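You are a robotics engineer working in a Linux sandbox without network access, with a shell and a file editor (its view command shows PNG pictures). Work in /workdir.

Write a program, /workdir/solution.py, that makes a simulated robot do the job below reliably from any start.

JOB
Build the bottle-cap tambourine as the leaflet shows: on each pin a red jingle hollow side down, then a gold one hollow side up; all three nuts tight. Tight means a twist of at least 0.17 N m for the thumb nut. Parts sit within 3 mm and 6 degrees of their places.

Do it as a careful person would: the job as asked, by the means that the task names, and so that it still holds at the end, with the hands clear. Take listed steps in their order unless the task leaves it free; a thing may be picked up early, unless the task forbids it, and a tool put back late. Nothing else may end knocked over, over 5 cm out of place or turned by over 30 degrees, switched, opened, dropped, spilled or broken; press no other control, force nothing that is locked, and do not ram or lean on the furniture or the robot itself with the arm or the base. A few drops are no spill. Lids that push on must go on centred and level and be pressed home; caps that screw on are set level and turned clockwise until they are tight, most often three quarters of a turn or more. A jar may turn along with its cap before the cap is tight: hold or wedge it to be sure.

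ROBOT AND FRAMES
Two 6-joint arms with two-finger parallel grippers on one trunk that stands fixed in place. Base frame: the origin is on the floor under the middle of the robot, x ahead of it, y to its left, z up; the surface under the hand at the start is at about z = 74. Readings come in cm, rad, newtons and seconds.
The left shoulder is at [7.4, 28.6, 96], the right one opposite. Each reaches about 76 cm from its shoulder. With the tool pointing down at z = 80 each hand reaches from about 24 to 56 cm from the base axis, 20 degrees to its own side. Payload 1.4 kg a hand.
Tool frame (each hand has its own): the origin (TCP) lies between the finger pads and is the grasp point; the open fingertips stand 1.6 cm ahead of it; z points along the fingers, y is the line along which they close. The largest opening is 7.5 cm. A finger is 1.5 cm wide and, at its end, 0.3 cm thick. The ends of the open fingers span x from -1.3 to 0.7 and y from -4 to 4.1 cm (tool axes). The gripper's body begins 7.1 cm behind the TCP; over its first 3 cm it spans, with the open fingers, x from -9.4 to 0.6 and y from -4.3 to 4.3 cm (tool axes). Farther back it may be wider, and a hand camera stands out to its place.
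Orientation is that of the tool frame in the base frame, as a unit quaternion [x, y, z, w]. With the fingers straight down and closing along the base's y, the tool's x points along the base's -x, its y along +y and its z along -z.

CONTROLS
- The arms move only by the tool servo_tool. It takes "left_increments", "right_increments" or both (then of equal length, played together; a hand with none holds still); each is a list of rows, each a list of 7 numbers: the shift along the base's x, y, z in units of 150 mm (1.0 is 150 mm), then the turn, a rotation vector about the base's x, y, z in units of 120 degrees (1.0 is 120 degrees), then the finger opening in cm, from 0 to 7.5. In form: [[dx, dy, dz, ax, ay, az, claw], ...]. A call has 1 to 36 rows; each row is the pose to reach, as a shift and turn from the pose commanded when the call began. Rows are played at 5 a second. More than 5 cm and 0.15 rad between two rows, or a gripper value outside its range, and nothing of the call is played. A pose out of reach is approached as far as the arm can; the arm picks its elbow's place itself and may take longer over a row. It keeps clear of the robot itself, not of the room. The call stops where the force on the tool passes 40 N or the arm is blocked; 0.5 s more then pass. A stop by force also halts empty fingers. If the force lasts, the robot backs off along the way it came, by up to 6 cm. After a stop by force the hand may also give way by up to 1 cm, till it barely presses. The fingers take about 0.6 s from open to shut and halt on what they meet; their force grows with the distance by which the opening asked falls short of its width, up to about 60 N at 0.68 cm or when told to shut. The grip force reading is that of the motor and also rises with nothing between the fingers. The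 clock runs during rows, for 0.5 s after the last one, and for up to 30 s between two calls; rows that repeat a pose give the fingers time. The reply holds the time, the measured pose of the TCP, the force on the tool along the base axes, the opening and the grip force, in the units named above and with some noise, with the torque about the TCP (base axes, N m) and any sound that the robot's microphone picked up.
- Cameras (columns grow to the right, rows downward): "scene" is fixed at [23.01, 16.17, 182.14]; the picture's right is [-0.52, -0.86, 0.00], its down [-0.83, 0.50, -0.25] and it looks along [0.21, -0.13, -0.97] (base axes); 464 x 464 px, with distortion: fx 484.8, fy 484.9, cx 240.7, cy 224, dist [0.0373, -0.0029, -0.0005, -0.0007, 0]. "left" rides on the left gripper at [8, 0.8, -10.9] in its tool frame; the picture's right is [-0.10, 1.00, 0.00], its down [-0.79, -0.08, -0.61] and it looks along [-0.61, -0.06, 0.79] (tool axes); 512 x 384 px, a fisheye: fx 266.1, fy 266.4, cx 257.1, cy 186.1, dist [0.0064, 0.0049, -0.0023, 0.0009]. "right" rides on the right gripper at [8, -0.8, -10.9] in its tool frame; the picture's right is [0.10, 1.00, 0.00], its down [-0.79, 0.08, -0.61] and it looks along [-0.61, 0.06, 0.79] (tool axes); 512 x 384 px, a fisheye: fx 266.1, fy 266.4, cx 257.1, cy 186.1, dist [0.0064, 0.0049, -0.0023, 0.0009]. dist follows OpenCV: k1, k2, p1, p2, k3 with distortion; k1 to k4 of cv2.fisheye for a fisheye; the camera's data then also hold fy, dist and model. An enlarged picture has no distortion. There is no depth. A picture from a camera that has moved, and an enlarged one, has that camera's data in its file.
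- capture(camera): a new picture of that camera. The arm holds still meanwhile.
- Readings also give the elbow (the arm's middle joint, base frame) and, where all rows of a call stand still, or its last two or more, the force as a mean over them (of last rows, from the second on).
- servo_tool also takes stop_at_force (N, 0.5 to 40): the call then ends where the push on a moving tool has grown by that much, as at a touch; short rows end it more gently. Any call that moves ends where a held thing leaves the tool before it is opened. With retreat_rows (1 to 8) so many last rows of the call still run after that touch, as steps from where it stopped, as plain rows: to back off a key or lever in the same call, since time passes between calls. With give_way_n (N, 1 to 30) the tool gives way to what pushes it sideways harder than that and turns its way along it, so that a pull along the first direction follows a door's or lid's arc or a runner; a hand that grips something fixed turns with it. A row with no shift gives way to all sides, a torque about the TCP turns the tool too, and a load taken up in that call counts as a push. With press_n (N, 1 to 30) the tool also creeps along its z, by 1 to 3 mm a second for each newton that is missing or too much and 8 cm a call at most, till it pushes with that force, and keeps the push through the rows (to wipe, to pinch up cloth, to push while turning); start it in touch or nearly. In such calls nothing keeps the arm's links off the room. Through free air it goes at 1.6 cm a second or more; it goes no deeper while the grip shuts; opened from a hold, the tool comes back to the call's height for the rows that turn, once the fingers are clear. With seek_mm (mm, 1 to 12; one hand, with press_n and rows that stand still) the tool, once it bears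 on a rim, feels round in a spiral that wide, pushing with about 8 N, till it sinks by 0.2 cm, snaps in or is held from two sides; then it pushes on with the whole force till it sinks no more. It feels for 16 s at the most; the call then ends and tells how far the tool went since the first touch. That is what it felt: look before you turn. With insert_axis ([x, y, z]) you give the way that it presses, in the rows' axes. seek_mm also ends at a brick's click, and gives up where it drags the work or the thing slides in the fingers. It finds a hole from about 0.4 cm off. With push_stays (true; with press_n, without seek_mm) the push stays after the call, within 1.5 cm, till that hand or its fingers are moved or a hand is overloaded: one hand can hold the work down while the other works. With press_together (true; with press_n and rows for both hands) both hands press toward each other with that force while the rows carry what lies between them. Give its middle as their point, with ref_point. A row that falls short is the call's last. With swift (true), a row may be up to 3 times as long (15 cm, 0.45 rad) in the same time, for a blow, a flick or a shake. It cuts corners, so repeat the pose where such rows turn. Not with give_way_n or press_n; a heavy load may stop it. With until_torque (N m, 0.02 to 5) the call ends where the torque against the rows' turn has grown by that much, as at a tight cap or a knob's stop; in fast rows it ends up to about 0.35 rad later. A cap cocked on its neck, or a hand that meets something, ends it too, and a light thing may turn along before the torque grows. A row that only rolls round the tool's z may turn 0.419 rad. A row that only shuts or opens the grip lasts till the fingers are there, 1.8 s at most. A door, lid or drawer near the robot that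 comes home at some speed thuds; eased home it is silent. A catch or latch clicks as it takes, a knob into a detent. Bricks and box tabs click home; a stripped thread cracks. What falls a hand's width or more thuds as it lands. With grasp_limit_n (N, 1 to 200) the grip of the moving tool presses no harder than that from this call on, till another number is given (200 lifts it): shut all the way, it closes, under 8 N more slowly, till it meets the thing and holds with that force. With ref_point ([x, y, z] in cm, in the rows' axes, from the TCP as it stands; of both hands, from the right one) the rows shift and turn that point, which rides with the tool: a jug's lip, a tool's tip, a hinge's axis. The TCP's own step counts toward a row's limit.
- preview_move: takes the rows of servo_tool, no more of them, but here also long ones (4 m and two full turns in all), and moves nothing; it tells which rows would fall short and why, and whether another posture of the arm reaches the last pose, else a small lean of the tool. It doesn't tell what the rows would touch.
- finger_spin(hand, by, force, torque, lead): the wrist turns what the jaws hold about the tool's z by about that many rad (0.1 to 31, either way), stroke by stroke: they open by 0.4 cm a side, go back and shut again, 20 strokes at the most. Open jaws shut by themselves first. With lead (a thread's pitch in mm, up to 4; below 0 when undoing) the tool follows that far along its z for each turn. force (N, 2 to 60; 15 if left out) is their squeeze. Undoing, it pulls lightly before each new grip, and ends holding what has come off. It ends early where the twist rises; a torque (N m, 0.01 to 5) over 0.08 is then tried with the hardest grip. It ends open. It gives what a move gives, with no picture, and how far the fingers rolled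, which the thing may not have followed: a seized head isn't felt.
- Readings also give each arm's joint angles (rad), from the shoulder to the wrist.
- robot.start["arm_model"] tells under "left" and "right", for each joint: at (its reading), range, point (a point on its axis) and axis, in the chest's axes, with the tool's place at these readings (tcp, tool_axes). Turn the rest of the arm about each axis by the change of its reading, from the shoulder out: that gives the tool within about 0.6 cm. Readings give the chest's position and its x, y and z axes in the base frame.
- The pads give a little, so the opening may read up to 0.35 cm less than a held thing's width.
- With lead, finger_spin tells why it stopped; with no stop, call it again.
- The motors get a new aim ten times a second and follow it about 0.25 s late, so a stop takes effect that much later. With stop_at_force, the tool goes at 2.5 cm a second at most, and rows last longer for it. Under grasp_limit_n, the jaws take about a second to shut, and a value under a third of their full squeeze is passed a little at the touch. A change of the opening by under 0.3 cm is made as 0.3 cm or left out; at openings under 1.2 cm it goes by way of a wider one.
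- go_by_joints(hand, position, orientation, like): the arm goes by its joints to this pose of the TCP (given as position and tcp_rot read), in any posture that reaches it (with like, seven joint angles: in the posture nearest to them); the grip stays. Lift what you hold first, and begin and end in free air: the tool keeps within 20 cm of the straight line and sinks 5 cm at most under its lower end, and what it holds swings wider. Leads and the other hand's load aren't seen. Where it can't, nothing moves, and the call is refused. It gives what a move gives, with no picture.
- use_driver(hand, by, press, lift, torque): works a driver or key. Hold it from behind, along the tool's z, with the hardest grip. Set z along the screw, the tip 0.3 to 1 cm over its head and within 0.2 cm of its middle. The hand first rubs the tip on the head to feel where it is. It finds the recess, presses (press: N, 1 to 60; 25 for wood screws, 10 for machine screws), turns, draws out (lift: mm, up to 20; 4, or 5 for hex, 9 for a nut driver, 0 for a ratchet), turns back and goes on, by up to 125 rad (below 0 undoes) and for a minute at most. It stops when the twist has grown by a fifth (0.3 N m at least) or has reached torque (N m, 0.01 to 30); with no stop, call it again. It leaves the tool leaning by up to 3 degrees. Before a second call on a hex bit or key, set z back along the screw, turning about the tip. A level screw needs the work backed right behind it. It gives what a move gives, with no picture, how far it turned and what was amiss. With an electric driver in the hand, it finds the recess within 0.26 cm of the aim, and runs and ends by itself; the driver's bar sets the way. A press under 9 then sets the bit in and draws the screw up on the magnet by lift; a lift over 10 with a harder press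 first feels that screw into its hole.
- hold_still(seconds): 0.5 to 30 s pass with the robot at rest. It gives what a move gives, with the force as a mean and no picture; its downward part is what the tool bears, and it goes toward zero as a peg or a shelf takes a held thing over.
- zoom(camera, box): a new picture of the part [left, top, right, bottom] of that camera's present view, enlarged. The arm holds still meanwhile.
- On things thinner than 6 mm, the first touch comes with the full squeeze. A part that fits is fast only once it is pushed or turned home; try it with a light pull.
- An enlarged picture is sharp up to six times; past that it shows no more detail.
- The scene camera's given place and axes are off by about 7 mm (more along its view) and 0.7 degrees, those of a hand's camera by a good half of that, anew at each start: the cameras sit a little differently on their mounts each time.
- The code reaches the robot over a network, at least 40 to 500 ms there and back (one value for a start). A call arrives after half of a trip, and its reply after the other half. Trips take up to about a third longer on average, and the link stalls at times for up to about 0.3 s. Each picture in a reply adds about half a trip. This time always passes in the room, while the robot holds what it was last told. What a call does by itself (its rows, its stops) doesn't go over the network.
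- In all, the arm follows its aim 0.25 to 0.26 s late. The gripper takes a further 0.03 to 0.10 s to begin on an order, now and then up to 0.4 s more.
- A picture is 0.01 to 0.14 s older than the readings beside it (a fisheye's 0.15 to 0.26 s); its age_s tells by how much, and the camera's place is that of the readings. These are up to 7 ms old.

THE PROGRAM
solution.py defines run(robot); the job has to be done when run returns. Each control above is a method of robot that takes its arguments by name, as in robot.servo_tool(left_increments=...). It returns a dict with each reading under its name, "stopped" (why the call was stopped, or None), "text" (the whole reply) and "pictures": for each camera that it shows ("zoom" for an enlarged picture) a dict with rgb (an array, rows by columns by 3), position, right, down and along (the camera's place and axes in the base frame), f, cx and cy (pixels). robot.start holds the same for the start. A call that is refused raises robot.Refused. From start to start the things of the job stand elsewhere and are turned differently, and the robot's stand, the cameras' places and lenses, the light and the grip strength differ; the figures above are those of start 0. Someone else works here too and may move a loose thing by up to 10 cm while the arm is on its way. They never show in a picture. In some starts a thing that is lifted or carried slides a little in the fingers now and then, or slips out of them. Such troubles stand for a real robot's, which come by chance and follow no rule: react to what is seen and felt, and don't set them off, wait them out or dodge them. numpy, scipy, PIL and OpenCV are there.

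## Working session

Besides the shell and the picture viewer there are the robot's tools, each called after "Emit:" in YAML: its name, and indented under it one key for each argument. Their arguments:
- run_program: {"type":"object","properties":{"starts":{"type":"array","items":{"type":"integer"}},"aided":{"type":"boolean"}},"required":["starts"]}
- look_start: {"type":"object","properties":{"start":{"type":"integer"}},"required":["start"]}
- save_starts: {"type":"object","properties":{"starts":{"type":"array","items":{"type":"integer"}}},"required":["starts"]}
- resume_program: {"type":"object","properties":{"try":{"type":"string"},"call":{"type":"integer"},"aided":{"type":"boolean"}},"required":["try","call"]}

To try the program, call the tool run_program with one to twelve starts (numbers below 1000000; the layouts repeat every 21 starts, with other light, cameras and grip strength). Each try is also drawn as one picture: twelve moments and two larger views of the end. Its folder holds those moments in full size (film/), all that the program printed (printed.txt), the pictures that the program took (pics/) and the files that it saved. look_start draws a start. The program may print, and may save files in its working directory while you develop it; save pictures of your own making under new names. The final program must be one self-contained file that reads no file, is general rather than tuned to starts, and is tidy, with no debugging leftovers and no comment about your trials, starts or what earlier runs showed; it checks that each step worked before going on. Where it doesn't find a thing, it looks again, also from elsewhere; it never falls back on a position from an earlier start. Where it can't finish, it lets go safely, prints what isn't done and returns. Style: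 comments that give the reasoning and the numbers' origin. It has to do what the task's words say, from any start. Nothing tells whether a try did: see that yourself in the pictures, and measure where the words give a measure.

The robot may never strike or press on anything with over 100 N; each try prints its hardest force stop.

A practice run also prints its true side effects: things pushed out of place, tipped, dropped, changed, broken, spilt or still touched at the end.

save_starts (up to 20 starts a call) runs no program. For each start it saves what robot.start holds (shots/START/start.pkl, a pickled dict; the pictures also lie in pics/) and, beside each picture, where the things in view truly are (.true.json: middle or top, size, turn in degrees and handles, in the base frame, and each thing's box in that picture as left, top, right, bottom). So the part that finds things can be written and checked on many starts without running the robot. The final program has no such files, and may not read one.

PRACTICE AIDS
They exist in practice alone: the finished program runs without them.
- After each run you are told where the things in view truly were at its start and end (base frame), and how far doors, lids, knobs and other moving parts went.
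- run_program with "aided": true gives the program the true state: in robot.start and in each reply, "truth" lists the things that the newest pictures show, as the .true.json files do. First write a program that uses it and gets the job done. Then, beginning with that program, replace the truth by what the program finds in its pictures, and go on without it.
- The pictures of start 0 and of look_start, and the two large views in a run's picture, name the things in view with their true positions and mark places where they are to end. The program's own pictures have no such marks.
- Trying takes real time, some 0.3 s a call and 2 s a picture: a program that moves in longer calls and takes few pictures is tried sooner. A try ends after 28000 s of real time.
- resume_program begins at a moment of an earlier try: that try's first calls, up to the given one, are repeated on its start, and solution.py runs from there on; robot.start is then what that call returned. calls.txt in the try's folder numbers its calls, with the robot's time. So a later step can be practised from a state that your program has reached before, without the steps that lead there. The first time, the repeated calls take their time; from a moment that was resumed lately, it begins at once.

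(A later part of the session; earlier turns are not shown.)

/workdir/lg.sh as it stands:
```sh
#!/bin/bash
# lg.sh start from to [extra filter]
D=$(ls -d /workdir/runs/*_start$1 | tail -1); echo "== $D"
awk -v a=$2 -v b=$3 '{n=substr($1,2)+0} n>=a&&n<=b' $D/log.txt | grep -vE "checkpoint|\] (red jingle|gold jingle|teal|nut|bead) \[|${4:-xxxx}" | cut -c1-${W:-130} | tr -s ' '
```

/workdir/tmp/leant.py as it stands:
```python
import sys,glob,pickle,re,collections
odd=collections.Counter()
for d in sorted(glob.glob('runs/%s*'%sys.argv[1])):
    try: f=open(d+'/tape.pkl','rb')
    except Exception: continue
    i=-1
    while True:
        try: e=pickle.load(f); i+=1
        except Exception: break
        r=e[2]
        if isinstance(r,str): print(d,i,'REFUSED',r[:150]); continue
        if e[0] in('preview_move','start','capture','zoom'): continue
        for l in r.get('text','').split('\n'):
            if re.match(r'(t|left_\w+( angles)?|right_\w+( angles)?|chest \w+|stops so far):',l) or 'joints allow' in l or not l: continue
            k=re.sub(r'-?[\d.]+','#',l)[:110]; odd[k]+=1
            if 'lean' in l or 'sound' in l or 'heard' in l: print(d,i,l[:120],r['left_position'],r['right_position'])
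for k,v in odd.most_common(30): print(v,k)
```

Emit:
run_program:
  starts: [105,106,107,108,109,110,111,112,113,114,115,116]

```text
start 105: the program ran to its end; ended at 1441 s after 723 calls; force stops 0; side effects: none; picture: runs/028_start105/film.png
truly, at the start (base frame, cm): pinned hoop middle [52.3, 3.3, 76.6], turned -12.0 degrees; teal hoop middle [54.9, 36.7, 75.9], turned -49.0 degrees; red jingle middle [45.5, -17.6, 76.5], turned -87.0 degrees; gold jingle middle [51.1, -17.3, 77.0], turned -87.0 degrees; red jingle middle [45.8, -22.8, 76.5], turned -64.0 degrees; gold jingle middle [51.4, -22.5, 77.0], turned -64.0 degrees; red jingle middle [46.1, -27.9, 76.5], turned -41.0 degrees; gold jingle middle [51.6, -27.7, 77.0], turned -41.0 degrees; red jingle middle [46.3, -33.1, 76.5], turned -18.0 degrees; gold jingle middle [51.9, -32.9, 77.0], turned -18.0 degrees; red jingle middle [46.6, -38.3, 76.5], turned 5.0 degrees; gold jingle middle [52.2, -38.1, 77.0], turned 5.0 degrees; spacer bead middle [38.1, 19.0, 75.1], turned 92.0 degrees; spacer bead middle [33.8, 28.8, 75.1], turned -78.0 degrees; spacer bead middle [29.4, 42.8, 75.1], turned 142.0 degrees; thumb nut middle [59.9, -28.4, 74.4], turned -130.0 degrees
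truly, at the end (base frame, cm): pinned hoop middle [43.1, -3.3, 76.6], turned 145.0 degrees; teal hoop middle [43.2, -3.2, 77.5], turned 55.0 degrees; red jingle middle [36.3, 1.6, 75.2], turned 83.0 degrees; gold jingle middle [36.2, 1.6, 75.9], turned 81.0 degrees; red jingle middle [34.8, -4.7, 75.2], turned 115.0 degrees; gold jingle middle [34.8, -4.7, 75.9], turned 115.0 degrees; red jingle middle [44.3, -11.4, 75.2], turned 153.0 degrees; gold jingle middle [44.3, -11.4, 75.9], turned 156.0 degrees; red jingle middle [49.8, -8.1, 75.2], turned -178.0 degrees; gold jingle middle [49.7, -8.1, 75.9], turned -178.0 degrees; red jingle middle [47.9, 3.6, 75.2], turned -163.0 degrees; gold jingle middle [47.9, 3.6, 75.9], turned -163.0 degrees; spacer bead middle [41.7, 5.0, 76.0], turned -149.0 degrees; spacer bead middle [38.2, -9.9, 76.0], turned 158.0 degrees; spacer bead middle [51.3, -1.9, 76.0], turned -145.0 degrees; thumb nut middle [38.2, -10.0, 78.4], turned 2.0 degrees

start 106: the program ran to its end; ended at 1371 s after 718 calls; force stops 0; side effects: none; picture: runs/028_start106/film.png
truly, at the start (base frame, cm): pinned hoop middle [49.0, -9.2, 76.6], turned 162.0 degrees; teal hoop middle [48.3, 18.7, 75.9], turned -93.0 degrees; red jingle middle [44.1, -32.4, 76.5], turned -69.0 degrees; gold jingle middle [49.3, -30.4, 77.0], turned -69.0 degrees; red jingle middle [46.0, -37.2, 76.5], turned -46.0 degrees; gold jingle middle [51.2, -35.2, 77.0], turned -46.0 degrees; red jingle middle [47.8, -42.1, 76.5], turned -23.0 degrees; gold jingle middle [53.1, -40.1, 77.0], turned -23.0 degrees; red jingle middle [49.7, -47.0, 76.5], turned 0.0 degrees; gold jingle middle [54.9, -44.9, 77.0], turned 0.0 degrees; red jingle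 middle [51.6, -51.8, 76.5], turned 23.0 degrees; gold jingle middle [56.8, -49.8, 77.0], turned 23.0 degrees; spacer bead middle [31.2, 0.9, 75.1], turned 96.0 degrees; spacer bead middle [26.9, 12.0, 75.1], turned 9.0 degrees; spacer bead middle [29.1, 20.1, 75.1], turned -130.0 degrees; thumb nut middle [25.4, -14.3, 74.4], turned 102.0 degrees
truly, at the end (base frame, cm): pinned hoop middle [43.5, -7.2, 76.6], turned -82.0 degrees; teal hoop middle [43.5, -7.1, 77.5], turned 8.0 degrees; red jingle middle [44.6, -15.4, 75.2], turned 90.0 degrees; gold jingle middle [44.6, -15.5, 75.9], turned 87.0 degrees; red jingle middle [50.1, -12.1, 75.2], turned 108.0 degrees; gold jingle middle [50.1, -12.1, 75.9], turned 107.0 degrees; red jingle middle [48.4, -0.4, 75.2], turned 128.0 degrees; gold jingle middle [48.4, -0.5, 75.9], turned 124.0 degrees; red jingle middle [42.3, 1.0, 75.2], turned -169.0 degrees; gold jingle middle [42.3, 1.0, 75.9], turned 156.0 degrees; red jingle middle [35.1, -8.4, 75.2], turned -156.0 degrees; gold jingle middle [35.1, -8.3, 75.9], turned -161.0 degrees; spacer bead middle [38.5, -13.8, 76.0], turned -127.0 degrees; spacer bead middle [51.7, -6.0, 76.0], turned 68.0 degrees; thumb nut middle [51.7, -6.0, 78.4], turned -20.0 degrees; thumb nut middle [36.9, -2.2, 78.4], turned -59.0 degrees

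start 107: the program ran to its end; ended at 1656 s after 770 calls; force stops 0; side effects: none; picture: runs/028_start107/film.png
truly, at the start (base frame, cm): pinned hoop middle [47.2, 4.2, 76.6], turned -81.0 degrees; teal hoop middle [49.8, 28.9, 75.9], turned -91.0 degrees; red jingle middle [48.5, -14.8, 76.5], turned -88.0 degrees; gold jingle middle [54.1, -14.6, 77.0], turned -88.0 degrees; red jingle middle [48.7, -20.0, 76.5], turned -65.0 degrees; gold jingle middle [54.3, -19.8, 77.0], turned -65.0 degrees; red jingle middle [48.9, -25.2, 76.5], turned -42.0 degrees; gold jingle middle [54.5, -25.0, 77.0], turned -42.0 degrees; red jingle middle [49.1, -30.4, 76.5], turned -19.0 degrees; gold jingle middle [54.7, -30.2, 77.0], turned -19.0 degrees; red jingle middle [49.3, -35.6, 76.5], turned 4.0 degrees; gold jingle middle [54.9, -35.4, 77.0], turned 4.0 degrees; spacer bead middle [34.3, 26.6, 75.1], turned 158.0 degrees; spacer bead middle [47.6, 43.1, 75.1], turned 81.0 degrees; spacer bead middle [31.4, -3.7, 75.1], turned -160.0 degrees; thumb nut middle [68.5, -33.6, 74.4], turned -40.0 degrees
truly, at the end (base frame, cm): pinned hoop middle [42.3, -2.7, 76.6], turned 148.0 degrees; teal hoop middle [42.2, -2.6, 77.5], turned 103.0 degrees; red jingle middle [35.1, 1.7, 75.2], turned 152.0 degrees; gold jingle middle [35.1, 1.7, 75.9], turned 154.0 degrees; red jingle middle [34.1, -4.5, 75.2], turned -178.0 degrees; gold jingle middle [34.1, -4.5, 75.9], turned -175.0 degrees; red jingle middle [44.1, -10.9, 75.2], turned 163.0 degrees; gold jingle middle [44.1, -10.9, 75.9], turned -137.0 degrees; red jingle middle [49.3, -7.2, 75.2], turned -101.0 degrees; gold jingle middle [49.3, -7.2, 75.9], turned -102.0 degrees; red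 jingle middle [46.6, 4.3, 75.2], turned -74.0 degrees; gold jingle middle [46.6, 4.3, 75.9], turned -74.0 degrees; spacer bead middle [37.8, -9.7, 76.0], turned -2.0 degrees; spacer bead middle [50.3, -0.8, 76.0], turned -133.0 degrees; spacer bead middle [40.4, 5.4, 76.0], turned 63.0 degrees; thumb nut middle [50.4, -0.8, 78.4], turned -143.0 degrees

start 108: the program ran to its end; ended at 1862 s after 774 calls; force stops 0; side effects: none; picture: runs/028_start108/film.png
truly, at the start (base frame, cm): pinned hoop middle [55.8, 6.4, 76.6], turned 96.0 degrees; teal hoop middle [46.5, 32.8, 75.9], turned -88.0 degrees; red jingle middle [41.0, -10.3, 76.5], turned -88.0 degrees; gold jingle middle [46.6, -10.2, 77.0], turned -88.0 degrees; red jingle middle [41.2, -15.5, 76.5], turned -65.0 degrees; gold jingle middle [46.8, -15.4, 77.0], turned -65.0 degrees; red jingle middle [41.3, -20.7, 76.5], turned -42.0 degrees; gold jingle middle [46.9, -20.6, 77.0], turned -42.0 degrees; red jingle middle [41.5, -25.9, 76.5], turned -19.0 degrees; gold jingle middle [47.0, -25.8, 77.0], turned -19.0 degrees; red jingle middle [41.6, -31.1, 76.5], turned 4.0 degrees; gold jingle middle [47.2, -31.0, 77.0], turned 4.0 degrees; spacer bead middle [41.8, 14.2, 75.1], turned -58.0 degrees; spacer bead middle [36.4, 10.9, 75.1], turned 178.0 degrees; spacer bead middle [30.6, 45.2, 75.1], turned 145.0 degrees; thumb nut middle [28.5, -18.2, 74.4], turned -94.0 degrees
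truly, at the end (base frame, cm): pinned hoop middle [35.9, 1.4, 76.6], turned -73.0 degrees; teal hoop middle [36.0, 1.4, 77.5], turned 62.0 degrees; red jingle middle [38.3, -6.6, 75.2], turned 120.0 degrees; gold jingle middle [38.3, -6.6, 75.9], turned 130.0 degrees; red jingle middle [43.3, -2.7, 75.2], turned 159.0 degrees; gold jingle middle [43.3, -2.7, 75.9], turned 160.0 degrees; red jingle middle [39.9, 8.8, 75.2], turned 178.0 degrees; gold jingle middle [39.9, 8.8, 75.9], turned 178.0 degrees; red jingle middle [33.5, 9.4, 75.2], turned -157.0 degrees; gold jingle middle [33.5, 9.4, 75.9], turned -157.0 degrees; red jingle middle [27.9, -1.0, 75.2], turned -122.0 degrees; gold jingle middle [27.9, -1.0, 75.9], turned -122.0 degrees; spacer bead middle [43.9, 3.7, 76.0], turned 106.0 degrees; spacer bead middle [31.9, -5.9, 76.0], turned 5.0 degrees; spacer bead middle [28.6, 5.4, 76.0], turned -107.0 degrees; thumb nut middle [43.9, 3.7, 78.4], turned 154.0 degrees

start 109: the program ran to its end; ended at 1786 s after 761 calls; force stops 0; side effects: none; picture: runs/028_start109/film.png
truly, at the start (base frame, cm): pinned hoop middle [48.1, 12.4, 76.6], turned 8.0 degrees; teal hoop middle [50.9, 38.2, 75.9], turned -105.0 degrees; red jingle middle [46.5, -12.5, 76.5], turned -83.0 degrees; gold jingle middle [52.1, -11.9, 77.0], turned -83.0 degrees; red jingle middle [47.1, -17.7, 76.5], turned -60.0 degrees; gold jingle middle [52.7, -17.0, 77.0], turned -60.0 degrees; red jingle middle [47.7, -22.9, 76.5], turned -37.0 degrees; gold jingle middle [53.3, -22.2, 77.0], turned -37.0 degrees; red jingle middle [48.3, -28.0, 76.5], turned -14.0 degrees; gold jingle middle [53.9, -27.4, 77.0], turned -14.0 degrees; red jingle middle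 [48.9, -33.2, 76.5], turned 9.0 degrees; gold jingle middle [54.5, -32.5, 77.0], turned 9.0 degrees; spacer bead middle [27.8, 33.4, 75.1], turned -11.0 degrees; spacer bead middle [32.9, 22.7, 75.1], turned 77.0 degrees; spacer bead middle [32.9, 0.6, 75.1], turned 95.0 degrees; thumb nut middle [47.5, -44.4, 74.4], turned 165.0 degrees
truly, at the end (base frame, cm): pinned hoop middle [36.3, -0.8, 76.6], turned 150.0 degrees; teal hoop middle [36.4, -0.7, 77.5], turned -30.0 degrees; red jingle middle [29.1, 3.5, 75.2], turned 76.0 degrees; gold jingle middle [29.1, 3.4, 75.9], turned 79.0 degrees; red jingle middle [28.4, -2.9, 75.2], turned 113.0 degrees; gold jingle middle [28.4, -2.9, 75.9], turned 116.0 degrees; red jingle middle [38.5, -8.9, 75.2], turned 152.0 degrees; gold jingle middle [38.5, -8.9, 75.9], turned 152.0 degrees; red jingle middle [43.5, -5.0, 75.2], turned 176.0 degrees; gold jingle middle [43.5, -5.0, 75.9], turned 176.0 degrees; red jingle middle [40.5, 6.5, 75.2], turned -167.0 degrees; gold jingle middle [40.5, 6.5, 75.9], turned -167.0 degrees; spacer bead middle [44.4, 1.4, 76.0], turned 97.0 degrees; spacer bead middle [32.2, -7.9, 76.0], turned -159.0 degrees; spacer bead middle [34.2, 7.2, 76.0], turned -133.0 degrees; thumb nut middle [32.2, -8.0, 78.4], turned -28.0 degrees

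start 110: the program ran to its end; ended at 1587 s after 779 calls; force stops 0; side effects: none; picture: runs/028_start110/film.png
truly, at the start (base frame, cm): pinned hoop middle [52.7, 5.6, 76.6], turned 111.0 degrees; teal hoop middle [54.3, 31.6, 75.9], turned -97.0 degrees; red jingle middle [44.3, -18.7, 76.5], turned -114.0 degrees; gold jingle middle [49.4, -21.0, 77.0], turned -114.0 degrees; red jingle middle [42.2, -23.5, 76.5], turned -91.0 degrees; gold jingle middle [47.3, -25.8, 77.0], turned -91.0 degrees; red jingle middle [40.0, -28.2, 76.5], turned -68.0 degrees; gold jingle middle [45.1, -30.5, 77.0], turned -68.0 degrees; red jingle middle [37.9, -32.9, 76.5], turned -45.0 degrees; gold jingle middle [43.0, -35.2, 77.0], turned -45.0 degrees; red jingle middle [35.7, -37.7, 76.5], turned -22.0 degrees; gold jingle middle [40.8, -40.0, 77.0], turned -22.0 degrees; spacer bead middle [31.7, 13.5, 75.1], turned 80.0 degrees; spacer bead middle [32.6, 2.9, 75.1], turned -74.0 degrees; spacer bead middle [37.3, 26.7, 75.1], turned 40.0 degrees; thumb nut middle [53.7, -47.5, 74.4], turned 44.0 degrees
truly, at the end (base frame, cm): pinned hoop middle [40.7, -4.7, 76.6], turned -87.0 degrees; teal hoop middle [40.8, -4.6, 77.5], turned 4.0 degrees; red jingle middle [41.3, -13.0, 75.2], turned 72.0 degrees; gold jingle middle [41.3, -13.0, 75.9], turned 81.0 degrees; red jingle middle [47.0, -10.2, 75.2], turned 104.0 degrees; gold jingle middle [47.0, -10.2, 75.9], turned 108.0 degrees; red jingle middle [46.2, 1.7, 75.2], turned 116.0 degrees; gold jingle middle [46.2, 1.7, 75.9], turned 121.0 degrees; red jingle middle [40.2, 3.8, 75.2], turned 145.0 degrees; gold jingle middle [40.1, 3.7, 75.9], turned 147.0 degrees; red jingle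 middle [32.3, -5.1, 75.2], turned -177.0 degrees; gold jingle middle [32.3, -5.1, 75.9], turned -177.0 degrees; spacer bead middle [49.0, -4.1, 76.0], turned -135.0 degrees; spacer bead middle [35.2, -10.8, 76.0], turned 106.0 degrees; spacer bead middle [34.5, 1.0, 76.0], turned 159.0 degrees; thumb nut middle [35.2, -10.9, 78.4], turned -151.0 degrees

start 111: the program ran to its end; ended at 1521 s after 777 calls; force stops 0; side effects: none; picture: runs/028_start111/film.png
truly, at the start (base frame, cm): pinned hoop middle [53.2, 0.0, 76.6], turned 90.0 degrees; teal hoop middle [45.4, 25.5, 75.9], turned -61.0 degrees; red jingle middle [39.3, -21.0, 76.5], turned -89.0 degrees; gold jingle middle [44.9, -21.0, 77.0], turned -89.0 degrees; red jingle middle [39.4, -26.2, 76.5], turned -66.0 degrees; gold jingle middle [45.0, -26.2, 77.0], turned -66.0 degrees; red jingle middle [39.4, -31.4, 76.5], turned -43.0 degrees; gold jingle middle [45.0, -31.4, 77.0], turned -43.0 degrees; red jingle middle [39.5, -36.6, 76.5], turned -20.0 degrees; gold jingle middle [45.1, -36.6, 77.0], turned -20.0 degrees; red jingle middle [39.6, -41.8, 76.5], turned 3.0 degrees; gold jingle middle [45.2, -41.8, 77.0], turned 3.0 degrees; spacer bead middle [37.5, -0.7, 75.1], turned 148.0 degrees; spacer bead middle [28.4, 12.0, 75.1], turned -65.0 degrees; spacer bead middle [27.7, 44.9, 75.1], turned 78.0 degrees; thumb nut middle [31.8, -15.2, 74.4], turned -144.0 degrees
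truly, at the end (base frame, cm): pinned hoop middle [42.9, -3.9, 76.6], turned -83.0 degrees; teal hoop middle [43.0, -3.9, 77.5], turned 98.0 degrees; red jingle middle [43.9, -12.1, 75.2], turned 125.0 degrees; gold jingle middle [43.9, -12.1, 75.9], turned 125.0 degrees; red jingle middle [49.5, -9.1, 75.2], turned 157.0 degrees; gold jingle middle [49.5, -9.1, 75.9], turned 157.0 degrees; red jingle middle [47.9, 2.7, 75.2], turned 177.0 degrees; gold jingle middle [47.9, 2.8, 75.9], turned 174.0 degrees; red jingle middle [41.7, 4.4, 75.2], turned -159.0 degrees; gold jingle middle [41.7, 4.4, 75.9], turned -159.0 degrees; red jingle middle [34.6, -5.0, 75.2], turned -121.0 degrees; gold jingle middle [34.6, -5.0, 75.9], turned -121.0 degrees; spacer bead middle [37.8, -10.4, 76.0], turned -4.0 degrees; spacer bead middle [51.1, -3.0, 76.0], turned 117.0 degrees; thumb nut middle [36.3, 1.1, 78.4], turned -114.0 degrees; thumb nut middle [51.1, -2.9, 78.4], turned 30.0 degrees

start 112: the program ran to its end; ended at 1577 s after 825 calls; force stops 0; side effects: none; picture: runs/028_start112/film.png
truly, at the start (base frame, cm): pinned hoop middle [43.4, -4.0, 76.6], turned 0.0 degrees; teal hoop middle [36.8, 26.0, 75.9], turned -90.0 degrees; red jingle middle [39.0, -27.0, 76.5], turned -101.0 degrees; gold jingle middle [44.5, -28.1, 77.0], turned -101.0 degrees; red jingle middle [38.0, -32.1, 76.5], turned -78.0 degrees; gold jingle middle [43.5, -33.2, 77.0], turned -78.0 degrees; red jingle middle [37.0, -37.2, 76.5], turned -55.0 degrees; gold jingle middle [42.5, -38.3, 77.0], turned -55.0 degrees; red jingle middle [35.9, -42.3, 76.5], turned -32.0 degrees; gold jingle middle [41.4, -43.4, 77.0], turned -32.0 degrees; red jingle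 middle [34.9, -47.4, 76.5], turned -9.0 degrees; gold jingle middle [40.4, -48.5, 77.0], turned -9.0 degrees; spacer bead middle [27.3, 3.1, 75.1], turned 46.0 degrees; spacer bead middle [25.3, 11.1, 75.1], turned -53.0 degrees; spacer bead middle [21.1, 8.1, 75.1], turned -74.0 degrees; thumb nut middle [28.3, -15.2, 74.4], turned -66.0 degrees
truly, at the end (base frame, cm): pinned hoop middle [38.5, -6.1, 76.6], turned 141.0 degrees; teal hoop middle [38.5, -6.1, 77.5], turned 6.0 degrees; red jingle middle [32.0, -1.0, 75.2], turned 66.0 degrees; gold jingle middle [31.9, -1.0, 75.9], turned 68.0 degrees; red jingle middle [30.2, -7.1, 75.2], turned 103.0 degrees; gold jingle middle [30.2, -7.1, 75.9], turned 103.0 degrees; red jingle middle [39.4, -14.4, 75.2], turned 146.0 degrees; gold jingle middle [39.4, -14.4, 75.9], turned 146.0 degrees; red jingle middle [45.0, -11.4, 75.2], turned 174.0 degrees; gold jingle middle [44.9, -11.4, 75.9], turned 171.0 degrees; red jingle middle [43.7, 0.4, 75.2], turned -173.0 degrees; gold jingle middle [43.7, 0.4, 75.9], turned -176.0 degrees; spacer bead middle [37.5, 2.2, 76.0], turned 145.0 degrees; spacer bead middle [33.2, -12.5, 76.0], turned 94.0 degrees; spacer bead middle [46.7, -5.2, 76.0], turned 88.0 degrees; thumb nut middle [46.7, -5.2, 78.4], turned -149.0 degrees

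start 113: the program ran to its end; ended at 1591 s after 721 calls; force stops 0; side effects: none; picture: runs/028_start113/film.png
truly, at the start (base frame, cm): pinned hoop middle [42.0, 7.8, 76.6], turned 166.0 degrees; teal hoop middle [50.3, 34.9, 75.9], turned -80.0 degrees; red jingle middle [46.9, -16.9, 76.5], turned -84.0 degrees; gold jingle middle [52.4, -16.3, 77.0], turned -84.0 degrees; red jingle middle [47.4, -22.1, 76.5], turned -61.0 degrees; gold jingle middle [53.0, -21.5, 77.0], turned -61.0 degrees; red jingle middle [48.0, -27.3, 76.5], turned -38.0 degrees; gold jingle middle [53.6, -26.7, 77.0], turned -38.0 degrees; red jingle middle [48.6, -32.4, 76.5], turned -15.0 degrees; gold jingle middle [54.1, -31.8, 77.0], turned -15.0 degrees; red jingle middle [49.1, -37.6, 76.5], turned 8.0 degrees; gold jingle middle [54.7, -37.0, 77.0], turned 8.0 degrees; spacer bead middle [40.7, 51.4, 75.1], turned -64.0 degrees; spacer bead middle [31.0, 35.6, 75.1], turned -162.0 degrees; spacer bead middle [57.9, 6.5, 75.1], turned -142.0 degrees; thumb nut middle [38.0, -26.5, 74.4], turned -45.0 degrees
truly, at the end (base frame, cm): pinned hoop middle [38.7, 0.2, 76.6], turned 13.0 degrees; teal hoop middle [38.7, 0.3, 77.5], turned 103.0 degrees; red jingle middle [46.7, 2.0, 75.2], turned 156.0 degrees; gold jingle middle [46.7, 2.0, 75.9], turned 156.0 degrees; red jingle middle [43.0, 7.2, 75.2], turned -179.0 degrees; gold jingle middle [43.0, 7.2, 75.9], turned -179.0 degrees; red jingle middle [31.6, 4.5, 75.2], turned -165.0 degrees; red jingle middle [30.5, -1.8, 75.2], turned -134.0 degrees; gold jingle middle [30.5, -1.8, 75.9], turned -134.0 degrees; red jingle middle [40.5, -8.0, 75.2], turned -86.0 degrees; gold jingle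 middle [40.5, -8.0, 75.9], turned -86.0 degrees; spacer bead middle [34.3, -6.9, 76.0], turned 78.0 degrees; spacer bead middle [36.8, 8.3, 76.0], turned -21.0 degrees; spacer bead middle [45.7, -4.1, 76.0], turned 54.0 degrees; thumb nut middle [36.8, 8.3, 78.4], turned -48.0 degrees; thumb nut middle [34.3, -6.9, 78.4], turned 120.0 degrees

start 114: the program ran to its end; ended at 1382 s after 722 calls; force stops 0; side effects: none; picture: runs/028_start114/film.png
truly, at the start (base frame, cm): pinned hoop middle [50.5, 5.1, 76.6], turned -87.0 degrees; teal hoop middle [57.4, 38.0, 75.9], turned -47.0 degrees; red jingle middle [56.6, -12.2, 76.5], turned -117.0 degrees; gold jingle middle [61.6, -14.7, 77.0], turned -117.0 degrees; red jingle middle [54.3, -16.8, 76.5], turned -94.0 degrees; gold jingle middle [59.3, -19.4, 77.0], turned -94.0 degrees; red jingle middle [51.9, -21.4, 76.5], turned -71.0 degrees; gold jingle middle [56.9, -24.0, 77.0], turned -71.0 degrees; red jingle middle [49.6, -26.1, 76.5], turned -48.0 degrees; gold jingle middle [54.5, -28.6, 77.0], turned -48.0 degrees; red jingle middle [47.2, -30.7, 76.5], turned -25.0 degrees; gold jingle middle [52.2, -33.3, 77.0], turned -25.0 degrees; spacer bead middle [60.4, 19.7, 75.1], turned -166.0 degrees; spacer bead middle [35.3, 20.7, 75.1], turned 42.0 degrees; spacer bead middle [36.1, 13.8, 75.1], turned 164.0 degrees; thumb nut middle [49.4, -45.2, 74.4], turned 145.0 degrees
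truly, at the end (base frame, cm): pinned hoop middle [41.6, -1.7, 76.6], turned 153.0 degrees; teal hoop middle [41.5, -1.7, 77.5], turned 153.0 degrees; red jingle middle [34.1, 2.1, 75.2], turned 133.0 degrees; gold jingle middle [34.1, 2.1, 75.9], turned 133.0 degrees; red jingle middle [33.5, -4.3, 75.2], turned 160.0 degrees; gold jingle middle [33.5, -4.3, 75.9], turned 165.0 degrees; red jingle middle [44.1, -9.8, 75.2], turned -161.0 degrees; gold jingle middle [44.1, -9.8, 75.9], turned -157.0 degrees; red jingle middle [49.0, -5.7, 75.2], turned -128.0 degrees; gold jingle middle [48.8, -5.6, 75.9], turned -123.0 degrees; red jingle middle [45.3, 5.6, 75.2], turned -97.0 degrees; gold jingle middle [45.4, 5.6, 75.9], turned -96.0 degrees; spacer bead middle [49.4, 0.7, 76.0], turned 50.0 degrees; spacer bead middle [37.7, -9.1, 76.0], turned -99.0 degrees; spacer bead middle [39.0, 6.2, 76.0], turned 26.0 degrees; thumb nut middle [37.8, -9.1, 78.4], turned -61.0 degrees

start 115: the program ran to its end; ended at 2045 s after 1054 calls; force stops 0; side effects: none; picture: runs/028_start115/film.png
truly, at the start (base frame, cm): pinned hoop middle [48.2, 12.6, 76.6], turned -168.0 degrees; teal hoop middle [47.9, 41.0, 75.9], turned -73.0 degrees; red jingle middle [37.2, -11.8, 76.5], turned -71.0 degrees; gold jingle middle [42.5, -10.0, 77.0], turned -71.0 degrees; red jingle middle [38.8, -16.7, 76.5], turned -48.0 degrees; gold jingle middle [44.1, -14.9, 77.0], turned -48.0 degrees; red jingle middle [40.5, -21.6, 76.5], turned -25.0 degrees; gold jingle middle [45.8, -19.9, 77.0], turned -25.0 degrees; red jingle middle [42.1, -26.6, 76.5], turned -2.0 degrees; gold jingle middle [47.4, -24.8, 77.0], turned -2.0 degrees; red jingle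 middle [43.8, -31.5, 76.5], turned 21.0 degrees; gold jingle middle [49.1, -29.7, 77.0], turned 21.0 degrees; spacer bead middle [30.3, 34.0, 75.1], turned 30.0 degrees; spacer bead middle [29.4, 54.9, 75.1], turned 86.0 degrees; spacer bead middle [29.9, 26.8, 75.1], turned -124.0 degrees; thumb nut middle [28.0, -5.8, 74.4], turned 156.0 degrees
truly, at the end (base frame, cm): pinned hoop middle [40.4, 1.8, 76.6], turned -66.0 degrees; teal hoop middle [40.5, 1.7, 77.5], turned -21.0 degrees; red jingle middle [43.7, -5.8, 75.2], turned 50.0 degrees; gold jingle middle [43.8, -5.9, 75.9], turned 52.0 degrees; red jingle middle [48.1, -1.2, 75.2], turned 74.0 degrees; gold jingle middle [48.1, -1.2, 75.9], turned 74.0 degrees; red jingle middle [43.4, 9.5, 75.2], turned 100.0 degrees; gold jingle middle [43.4, 9.5, 75.9], turned 95.0 degrees; red jingle middle [37.0, 9.3, 75.2], turned 125.0 degrees; gold jingle middle [37.0, 9.3, 75.9], turned 133.0 degrees; red jingle middle [32.8, -1.7, 75.2], turned 177.0 degrees; gold jingle middle [32.8, -1.7, 75.9], turned 176.0 degrees; spacer bead middle [48.0, 5.2, 76.0], turned 88.0 degrees; spacer bead middle [32.7, 4.7, 76.0], turned 108.0 degrees; spacer bead middle [37.5, -6.0, 76.0], turned -52.0 degrees; thumb nut middle [48.0, 5.1, 78.4], turned 48.0 degrees

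start 116: the program ran to its end; ended at 1822 s after 871 calls; force stops 0; side effects: none; picture: runs/028_start116/film.png
truly, at the start (base frame, cm): pinned hoop middle [52.9, -0.2, 76.6], turned 94.0 degrees; teal hoop middle [42.9, 24.0, 75.9], turned -94.0 degrees; red jingle middle [55.1, -16.7, 76.5], turned -98.0 degrees; gold jingle middle [60.6, -17.5, 77.0], turned -98.0 degrees; red jingle middle [54.4, -21.9, 76.5], turned -75.0 degrees; gold jingle middle [59.9, -22.6, 77.0], turned -75.0 degrees; red jingle middle [53.7, -27.0, 76.5], turned -52.0 degrees; gold jingle middle [59.2, -27.8, 77.0], turned -52.0 degrees; red jingle middle [53.0, -32.2, 76.5], turned -29.0 degrees; gold jingle middle [58.5, -32.9, 77.0], turned -29.0 degrees; red jingle middle [52.3, -37.3, 76.5], turned -6.0 degrees; gold jingle middle [57.8, -38.1, 77.0], turned -6.0 degrees; spacer bead middle [28.5, 41.1, 75.1], turned 44.0 degrees; spacer bead middle [31.6, 49.5, 75.1], turned 88.0 degrees; spacer bead middle [40.0, 39.1, 75.1], turned 78.0 degrees; thumb nut middle [31.1, -16.8, 74.4], turned 163.0 degrees
truly, at the end (base frame, cm): pinned hoop middle [41.6, -5.6, 76.6], turned -80.0 degrees; teal hoop middle [41.7, -5.5, 77.5], turned 55.0 degrees; red jingle middle [43.2, -13.8, 75.2], turned 114.0 degrees; gold jingle middle [43.2, -13.7, 75.9], turned 121.0 degrees; red jingle middle [48.6, -10.4, 75.2], turned 144.0 degrees; gold jingle middle [48.6, -10.4, 75.9], turned 144.0 degrees; red jingle middle [46.4, 1.4, 75.2], turned 161.0 degrees; gold jingle middle [46.4, 1.4, 75.9], turned 161.0 degrees; red jingle middle [40.1, 2.7, 75.2], turned -174.0 degrees; gold jingle middle [40.1, 2.7, 75.9], turned -174.0 degrees; red jingle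 middle [33.4, -7.0, 75.2], turned -141.0 degrees; gold jingle middle [33.5, -7.1, 75.9], turned -144.0 degrees; spacer bead middle [49.8, -4.2, 76.0], turned 168.0 degrees; spacer bead middle [34.8, -0.8, 76.0], turned -175.0 degrees; spacer bead middle [36.9, -12.3, 76.0], turned -145.0 degrees; thumb nut middle [49.8, -4.1, 78.4], turned 60.0 degrees
```

```bash
cd /workdir; for d in runs/028*; do echo "$d tight $(grep -c TIGHT $d/log.txt) blocked $(grep -c BLOCKED $d/log.txt)"; grep -h "TROUBLE\|ARM\|CAP\|after all" $d/log.txt | cut -c1-170; done; ./py tmp/leant.py 028; ./py stats.py 028 | tail -30
```

```text
runs/028_start105 tight 3 blocked 0
runs/028_start106 tight 3 blocked 0
runs/028_start107 tight 3 blocked 0
[245] TROUBLE a bead no bead is at [32. -5.]
runs/028_start108 tight 3 blocked 0
[282] TROUBLE a bead no bead is at [29. 46.]
runs/028_start109 tight 3 blocked 0
runs/028_start110 tight 3 blocked 1
runs/028_start111 tight 3 blocked 0
runs/028_start112 tight 3 blocked 0
[278] TROUBLE a bead no bead is at [20.  8.]
[332] TROUBLE a bead no bead is at [20.  8.]
runs/028_start113 tight 3 blocked 0
runs/028_start114 tight 3 blocked 0
runs/028_start115 tight 1 blocked 1
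[44]    ARM stopped in row 5 (left hand): the held thing left the tool; the commanded pose is now the measured one []
[44] TROUBLE a red jingle stopped in row 5 (left hand): the held thing left the tool; the commanded pose is now the measured one
[283] TROUBLE a bead no hand can move the bead at [ 40. -10.]
[310] TROUBLE a bead no hand can move the bead at [ 43. -30.]
[594]    ARM stopped in row 5 (right hand): the held thing left the tool; the commanded pose is now the measured one []
[594] TROUBLE a nut stopped in row 5 (right hand): the held thing left the tool; the commanded pose is now the measured one
[629]    ARM stopped in row 4 (right hand): the held thing left the tool; the commanded pose is now the measured one []
[629] TROUBLE a nut stopped in row 4 (right hand): the held thing left the tool; the commanded pose is now the measured one
[917] TROUBLE tightening a nut the nut does not get tight
[945] TROUBLE tightening a nut the nut does not get tight
[972] TROUBLE tightening a nut the nut does not get tight
[999] TROUBLE tightening a nut the nut does not get tight
[1026] TROUBLE tightening a nut the nut does not get tight
[1053] TROUBLE tightening a nut the nut does not get tight
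runs/028_start116 tight 3 blocked 1
[312] TROUBLE a bead the hoop is not where it was
[348] TROUBLE a bead no bead is at [33.  7.]
[715]    ARM stopped in row 5 (right hand): the held thing left the tool; the commanded pose is now the measured one []
[715] TROUBLE a nut stopped in row 5 (right hand): the held thing left the tool; the commanded pose is now the measured one
1468 left_mean force: [#, #, #]
1468 right_mean force: [#, #, #]
3 stopped in row # (right hand): the held thing left the tool; the commanded pose is now the measured one
1 stopped in row # (left hand): the held thing left the tool; the commanded pose is now the measured one
red 60 held mean [ 0.04 -0.01 -0.06 -0.1  -0.42  0.03  0.97] sd [0.04 0.05 0.05 0.99 0.24 0.25 0.06]
gold 60 held mean [ 0.03  0.01 -0.05  0.09 -0.26 -0.02  0.91] sd [0.05 0.05 0.05 0.51 0.32 0.16 0.06]
bead 37 held mean [ 0.06  0.01 -0.08  0.02  0.28  0.01  0.88] sd [0.07 0.06 0.05 0.34 0.96 0.08 0.07]
nut 35 held mean [ 0.03  0.   -0.06  0.01  0.69 -0.01  0.74] sd [0.05 0.05 0.04 0.26 0.86 0.07 0.13]
left 37 off [-0.03 -0.   -0.03] [0.08 0.07 0.06]
right 169 off [0.03 0.   0.03] [0.09 0.06 0.09]
06 215 bead l 0.0 off [-0.0, -0.03, 0.0] held [0.17, -0.03, -0.12, 0.18, -3.87, -0.0, 0.85] blocked 0
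07 272 bead r 0.1 off [0.01, 0.11, 0.01] held [0.14, 0.06, -0.15, -0.35, 3.18, 0.03, 0.81] blocked 0
10 267 bead l 0.2 off [-0.08, 0.05, -0.09] held [0.02, 0.02, -0.04, 0.16, 0.16, -0.03, 0.91] blocked 1
12 62 red r 0.3 off [0.1, 0.07, -0.01] held [0.08, 0.06, -0.11, -4.34, -0.65, 1.35, 0.98] blocked 0
12 699 nut r 0.3 off [0.17, 0.02, 0.31] held [0.06, 0.07, 0.06, 0.05, -3.58, -0.01, 1.0] blocked 0
13 97 red r 0.3 off [-0.06, 0.04, -0.08] held [-0.07, 0.05, -0.07, -3.8, 0.1, 1.16, 0.95] blocked 0
14 213 gold r 0.0 off [0.12, -0.04, 0.11] held [0.13, -0.07, -0.26, 0.24, -0.43, -0.0, 0.89] blocked 0
15 97 red r 0.0 off [0.06, -0.23, -0.17] held [0.05, -0.17, -0.23, 3.51, -1.03, 0.03, 0.97] blocked 0
15 339 bead l 0.0 off [-0.05, -0.02, -0.05] held [0.31, 0.03, -0.13, -0.02, 0.53, 0.0, 0.91] blocked 0
15 659 nut r 0.5 off [-0.07, -0.02, -0.03] held [0.06, 0.06, -0.12, -0.45, 0.19, 0.24, 0.89] blocked 1
16 567 nut r 0.0 off [-0.02, -0.03, 0.03] held [0.05, -0.02, -0.1, -0.06, 1.1, 0.0, 0.64] blocked 1
```

View /workdir/runs/028_start115/film.png

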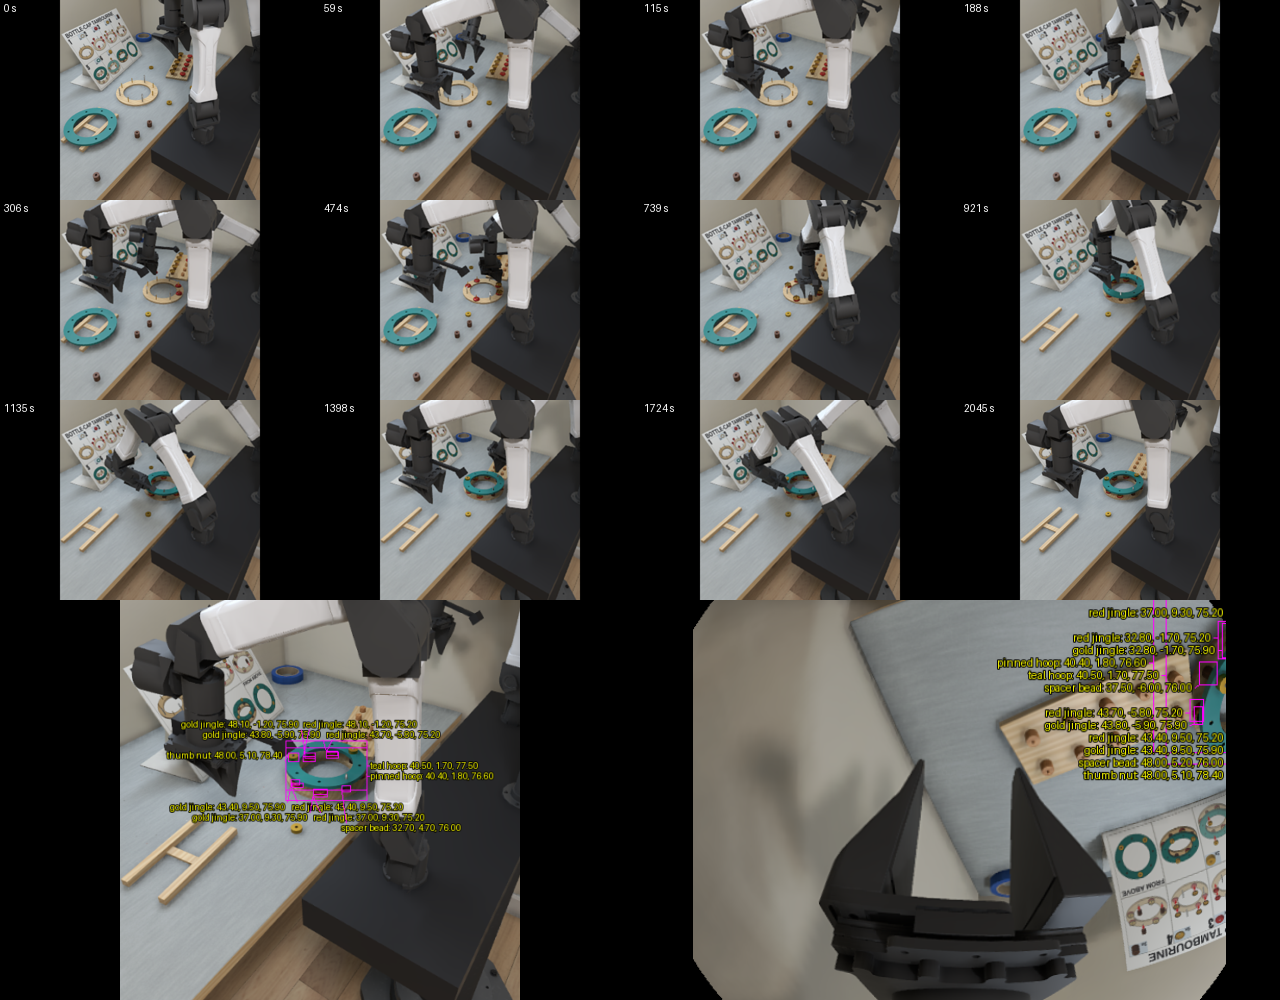

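```bash
cd /workdir && W=150 ./lg.sh 115 34 80; echo ...; W=150 ./lg.sh 115 280 340 'hoop \[|aimed|miss'
```

```text
== /workdir/runs/028_start115
[34] misfits [2.1 2.1 1.4 1.4 2.4 2.7 4.3 2.3 1.1 1.1 1.1 2.6 2. 0.9 1.6 1.6 0.7 1.2 0.5]
[34] hoop [46.67 13.57 74.9 ] -166
[34] red jingle [[43.0, -31.0, 76.0], [36.0, -11.0, 76.0], [38.0, -16.0, 76.0], [40.0, -21.0, 76.0], [41.0, -26.0, 76.0]]
[34] gold jingle [[41.0, -9.0, 77.0], [48.0, -29.0, 77.0], [47.0, -24.0, 77.0], [43.0, -14.0, 77.0], [45.0, -19.0, 77.0], [56.0, -9.0, 74.0], [30.
[34] bead [[28.0, 28.0, 74.0], [28.0, 35.0, 74.0], [27.0, 56.0, 74.0], [40.0, -10.0, 74.0], [29.0, 84.0, 74.0], [45.0, 80.0, 74.0]]
[34] nut [[56.0, -9.0, 74.0], [29.0, 11.0, 74.0], [27.0, -5.0, 74.0]]
[34] work place [37. 5. 74.9] 1
[37] ferry to [30. 20. 74.]
[37] nut from [29.48 11.18 74. ] left lean 0.0 roll 0.0 t 37.2
[39] found nut 1 [-0.1 -0.1 0.13] share 0.83
[41] grip off [-0.09 0.03 -0.05]
[42] width 2.27 17.8
[44] ARM stopped in row 5 (left hand): the held thing left the tool; the commanded pose is now the measured one []
[44] TROUBLE a red jingle stopped in row 5 (left hand): the held thing left the tool; the commanded pose is now the measured one
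[72] hoop [46.7 13.54 74.9 ] -167
[72] red jingle [[36.0, -11.0, 76.0], [38.0, -16.0, 76.0], [42.0, -26.0, 76.0], [40.0, -21.0, 76.0], [43.0, -31.0, 76.0]]
[72] gold jingle [[41.0, -9.0, 77.0], [48.0, -29.0, 77.0], [43.0, -14.0, 77.0], [47.0, -24.0, 77.0], [45.0, -19.0, 77.0], [29.0, 11.0, 74.0], [56.
[72] bead [[27.0, 56.0, 74.0], [40.0, -10.0, 74.0], [4.0, 89.0, 74.0], [10.0, 80.0, 74.0], [16.0, 80.0, 74.0], [12.0, 86.0, 74.0], [13.0, 104.0, 7
[72] nut [[56.0, -9.0, 74.0], [27.0, -6.0, 74.0], [29.0, 11.0, 74.0]]
[72] work place [37. 5. 74.9] 1
[75] ferry to [32.5 22.5 74. ]
[75] nut from [29.13 10.79 74. ] left lean 0.1 roll 0.0 t 115.0
[77] found nut 1 [-0.13 0.03 0.19] share 0.84
[79] grip off [-0.03 0.05 -0.08]
[80] width 2.27 17.8
...
== /workdir/runs/028_start115
[283] found gold jingle 1 [-0.06 -0.01 0.07] share 0.74
[283] TROUBLE a bead no hand can move the bead at [ 40. -10.]
[310] red jingle []
[310] gold jingle [[56.0, -9.0, 74.0], [33.0, 23.0, 74.0], [27.0, -5.0, 74.0]]
[310] bead [[27.0, 56.0, 74.0], [43.0, -30.0, 74.0], [44.0, 80.0, 74.0], [1.0, 92.0, 74.0], [9.0, 98.0, 74.0], [26.0, 84.0, 74.0], [18.0, 105.0, 7
[310] nut [[56.0, -9.0, 74.0], [32.0, 23.0, 74.0], [27.0, -5.0, 74.0]]
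[310] TROUBLE a bead no hand can move the bead at [ 43. -30.]
[336] red jingle []
[336] gold jingle [[56.0, -9.0, 74.0], [32.0, 23.0, 74.0], [27.0, -6.0, 74.0]]
[336] bead [[27.0, 56.0, 74.0], [28.0, 28.0, 74.0], [28.0, 35.0, 74.0], [18.0, 87.0, 74.0], [22.0, 87.0, 74.0], [25.0, 81.0, 74.0], [25.0, 96.0, 7
[336] nut [[56.0, -9.0, 74.0], [32.0, 23.0, 74.0], [27.0, -6.0, 74.0]]
[339] bead from [28.07 27.7 74. ] left lean 0.0 roll 0.0 t 671.2
```

```bash
cd /workdir && W=140 ./lg.sh 115 560 917 | grep -v "width\|found nut 1" | head -150
```

```text
== /workdir/runs/028_start115
[566] turns 6.65 torque 0.09 [-0.03 -0.4 0.12] 2.28 t 1154.2
[567] turns 6.74 torque 0.35 [-0.1 -0.28 0.11] 2.21 t 1155.9
[568] turns 6.81 torque 0.35 [-0.06 -0.15 0.19] 2.22 t 1157.4
[569] turns 6.89 torque 0.40 [-0.07 -0.07 0.17] 2.22 t 1158.9
[571] TIGHT 3 idle 0.09 t 1160.8
[574] hoop [ 0.71 -0.17 0.11] [ 0.33 -0.16 2.51] share 0.79 margin 1.0
[575] slide [0. 0.] 121 left share 1.0 t 1163.9
[577] hoop [-0.22 0.16 0.35] [-0.13 0.04 0.1 ] share 0.76 margin 1.0
[579] grip off [ 0.08 -0.05 0.03]
[586] hoop [-0.09 -0.35 0.15] [-0.24 0.76 0.62] share 0.76 margin 1.0
[586] work place [38.95 2.19 74.9 ] 0
[587] nut from [55.77 -9.16 74. ] right lean 0.3 roll 0.0 t 1170.1
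[591] grip off [ 0.03 0.14 -0.03]
[593] to post 0 roll 0.0
[594] ARM stopped in row 5 (right hand): the held thing left the tool; the commanded pose is now the measured one []
[594] TROUBLE a nut stopped in row 5 (right hand): the held thing left the tool; the commanded pose is now the measured one
[623] hoop [38.71 2.58 74.9 ] -68
[623] red jingle []
[623] gold jingle [[32.0, 18.0, 77.0], [56.0, -5.0, 74.0], [33.0, 23.0, 74.0]]
[623] bead [[52.0, 86.0, 74.0], [11.0, 84.0, 74.0], [12.0, 88.0, 74.0], [26.0, 92.0, 74.0], [30.0, 84.0, 74.0], [24.0, 101.0, 74.0], [38
[623] nut [[56.0, -5.0, 74.0], [33.0, 23.0, 74.0]]
[623] nut from [55.57 -4.82 74. ] right lean 0.4 roll 0.0 t 1279.9
[627] grip off [-0.04 0.08 0.08]
[629] ARM stopped in row 4 (right hand): the held thing left the tool; the commanded pose is now the measured one []
[629] TROUBLE a nut stopped in row 4 (right hand): the held thing left the tool; the commanded pose is now the measured one
[659] hoop [38.71 2.65 74.9 ] -68
[659] red jingle []
[659] gold jingle [[56.0, -5.0, 74.0], [33.0, 23.0, 74.0]]
[659] bead [[45.0, -1.0, 74.0], [42.0, -4.0, 74.0], [51.0, -33.0, 74.0], [52.0, 89.0, 74.0], [10.0, 83.0, 74.0], [13.0, 83.0, 74.0], [16
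[659] nut [[55.0, -5.0, 74.0], [32.0, 23.0, 74.0]]
[659] nut from [55.47 -4.73 74. ] right lean 0.5 roll 0.0 t 1356.3
[663] grip off [-0.07 -0.02 -0.03]
[665] to post 0 roll 0.0
[667] held [ 0.06 0.06 -0.12] [-0.45 0.19 0.24] share 0.89
[668] hoop [-0.17 -0.13 0.16] [0.13 0.14 0.02] share 0.76 margin 0.0
[668] bolt [-0.13 -0.13 -0. ] share 0.77
[668] miss [[0.25 0.22]]
[671] hoop [-0.01 0.03 0.17] [0.13 0.12 0.35] share 0.78 margin 0.0
[671] bolt [-0.11 -0.12 -0. ] share 0.73
[671] aimed 5.5 s [[-0.02 -0. ]]
[672] down [-0.05 0.01 -0.08] [-4.1, -2.6, 4.0]
[672] BLOCKED
[675] held [ 0.03 -0.01 -0.04] [-0.05 0.02 0.03] share 0.86
[676] hoop [ 0.02 -0.02 0.18] [0.18 0.07 0.24] share 0.77 margin 0.0
[676] bolt [-0.08 -0.09 -0. ] share 0.70
[676] miss [[-0.06 -0.08]]
[681] hoop [-0.01 -0.04 0.15] [0.11 0.09 0.06] share 0.77 margin 0.0
[681] bolt [-0.08 -0.1 0. ] share 0.73
[681] aimed 10.4 s [[0.07 0.08]]
[684] hoop [0.01 0.03 0.18] [0.14 0.06 0.26] share 0.77 margin 0.0
[684] bolt [-0.08 -0.08 -0. ] share 0.70
[684] aimed 5.2 s [[-0.05 -0.05]]
[685] down [ 0. -0. -0.91] [0.9, 0.6, -0.8]
[695] turns 0.57 torque 0.05 [0.11 0.12 0.11] 2.4 t 1433.0
[702] turns 1.15 torque 0.04 [ 0.15 -0.11 0.19] 2.35 t 1446.6
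[709] turns 1.72 torque 0.06 [0.2 0.02 0.12] 2.4 t 1460.6
[716] turns 2.29 torque 0.05 [ 0.16 -0.11 0.16] 2.28 t 1474.3
[723] turns 2.86 torque 0.05 [ 0.21 -0.04 0.22] 2.41 t 1487.7
[730] turns 3.44 torque 0.06 [0.19 0.04 0.25] 2.29 t 1501.2
[737] turns 4.01 torque 0.13 [ 0.39 -0.11 0.12] 2.4 t 1514.8
[744] turns 4.58 torque 0.05 [ 0.23 -0.09 0.15] 2.35 t 1528.2
[751] turns 5.16 torque 0.06 [0.16 0.03 0.23] 2.36 t 1541.8
[755] hoop [-0.44 0.18 -0.01] [-0.18 0.49 2.75] share 0.82 margin 1.0
[757] hold 0 [-0.21 -0.13 -0.35] [-2.1, 2.3, 9.8]
[766] turns 5.51 torque 0.05 [ 0.35 -0.18 0.16] 2.39 t 1564.1
[773] turns 5.86 torque 0.05 [ 0.31 -0.06 0.15] 2.32 t 1575.0
[780] turns 6.21 torque 0.07 [ 0.21 -0.03 0.08] 2.23 t 1585.7
[787] turns 6.56 torque 0.03 [ 0.26 -0.08 0.12] 2.35 t 1596.3
[794] turns 6.91 torque 0.03 [ 0.16 -0.03 0.21] 2.39 t 1607.1
[801] turns 7.26 torque 0.03 [ 0.13 -0.03 0.15] 2.33 t 1618.0
[808] turns 7.61 torque 0.09 [ 0.19 -0.02 0.2 ] 2.24 t 1628.8
[815] turns 7.95 torque 0.05 [ 0.28 -0.11 0.1 ] 2.33 t 1639.3
[816] turns 7.96 torque 0.06 [0.16 0.11 0.03] 2.33 t 1640.1
[823] turns 8.30 torque 0.04 [ 0.15 -0.02 0.09] 2.39 t 1650.5
[824] turns 8.31 torque 0.05 [ 0.05 0.09 -0.01] 2.39 t 1651.4
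[831] turns 8.65 torque 0.03 [ 0.25 -0.03 0.11] 2.38 t 1661.8
[832] turns 8.66 torque 0.07 [0.24 0.05 0.04] 2.38 t 1662.6
[839] turns 9.00 torque 0.03 [ 0.2 -0.14 0.14] 2.23 t 1673.1
[840] turns 9.01 torque 0.06 [ 0.04 -0.07 0.03] 2.23 t 1673.9
[847] turns 9.35 torque 0.08 [ 0.18 -0.06 0.18] 2.24 t 1684.3
[848] turns 9.36 torque 0.08 [-0.01 -0.04 -0.06] 2.24 t 1685.2
[855] turns 9.70 torque 0.05 [ 0.18 -0.05 0.09] 2.34 t 1695.8
[856] turns 9.71 torque 0.08 [0.08 0.03 0.09] 2.34 t 1696.6
[863] turns 10.05 torque 0.05 [ 0.21 -0.04 0.13] 2.39 t 1707.1
[864] turns 10.06 torque 0.07 [ 0.08 -0.05 -0. ] 2.39 t 1708.0
[871] turns 10.40 torque 0.06 [ 0.38 -0.03 0.18] 2.36 t 1718.6
[872] turns 10.41 torque 0.07 [ 0.16 -0.05 -0. ] 2.36 t 1719.5
[879] turns 10.75 torque 0.03 [ 0.35 -0.08 0.11] 2.22 t 1730.2
[880] turns 10.76 torque 0.08 [ 0.19 -0.09 0.05] 2.22 t 1731.0
[887] turns 11.10 torque 0.03 [ 0.35 -0.13 0.05] 2.21 t 1741.4
[888] turns 11.11 torque 0.08 [ 0.15 -0.02 -0.06] 2.21 t 1742.3
[895] turns 11.45 torque 0.05 [ 0.26 -0.08 0.12] 2.31 t 1753.1
[896] turns 11.46 torque 0.09 [ 0.03 -0.06 -0.05] 2.31 t 1754.0
[903] turns 11.80 torque 0.04 [ 0.2 -0.02 0.16] 2.38 t 1764.6
[904] turns 11.81 torque 0.08 [ 0.03 -0.01 0.05] 2.38 t 1765.5
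[911] turns 12.15 torque 0.05 [ 0.11 -0.09 0.18] 2.38 t 1775.9
[912] turns 12.16 torque 0.08 [-0.02 -0.01 0.04] 2.38 t 1776.8
[917] hoop [0.64 0. 0.15] [ 0.41 -0.12 1.25] share 0.79 margin 1.0
[917] TROUBLE tightening a nut the nut does not get tight
```

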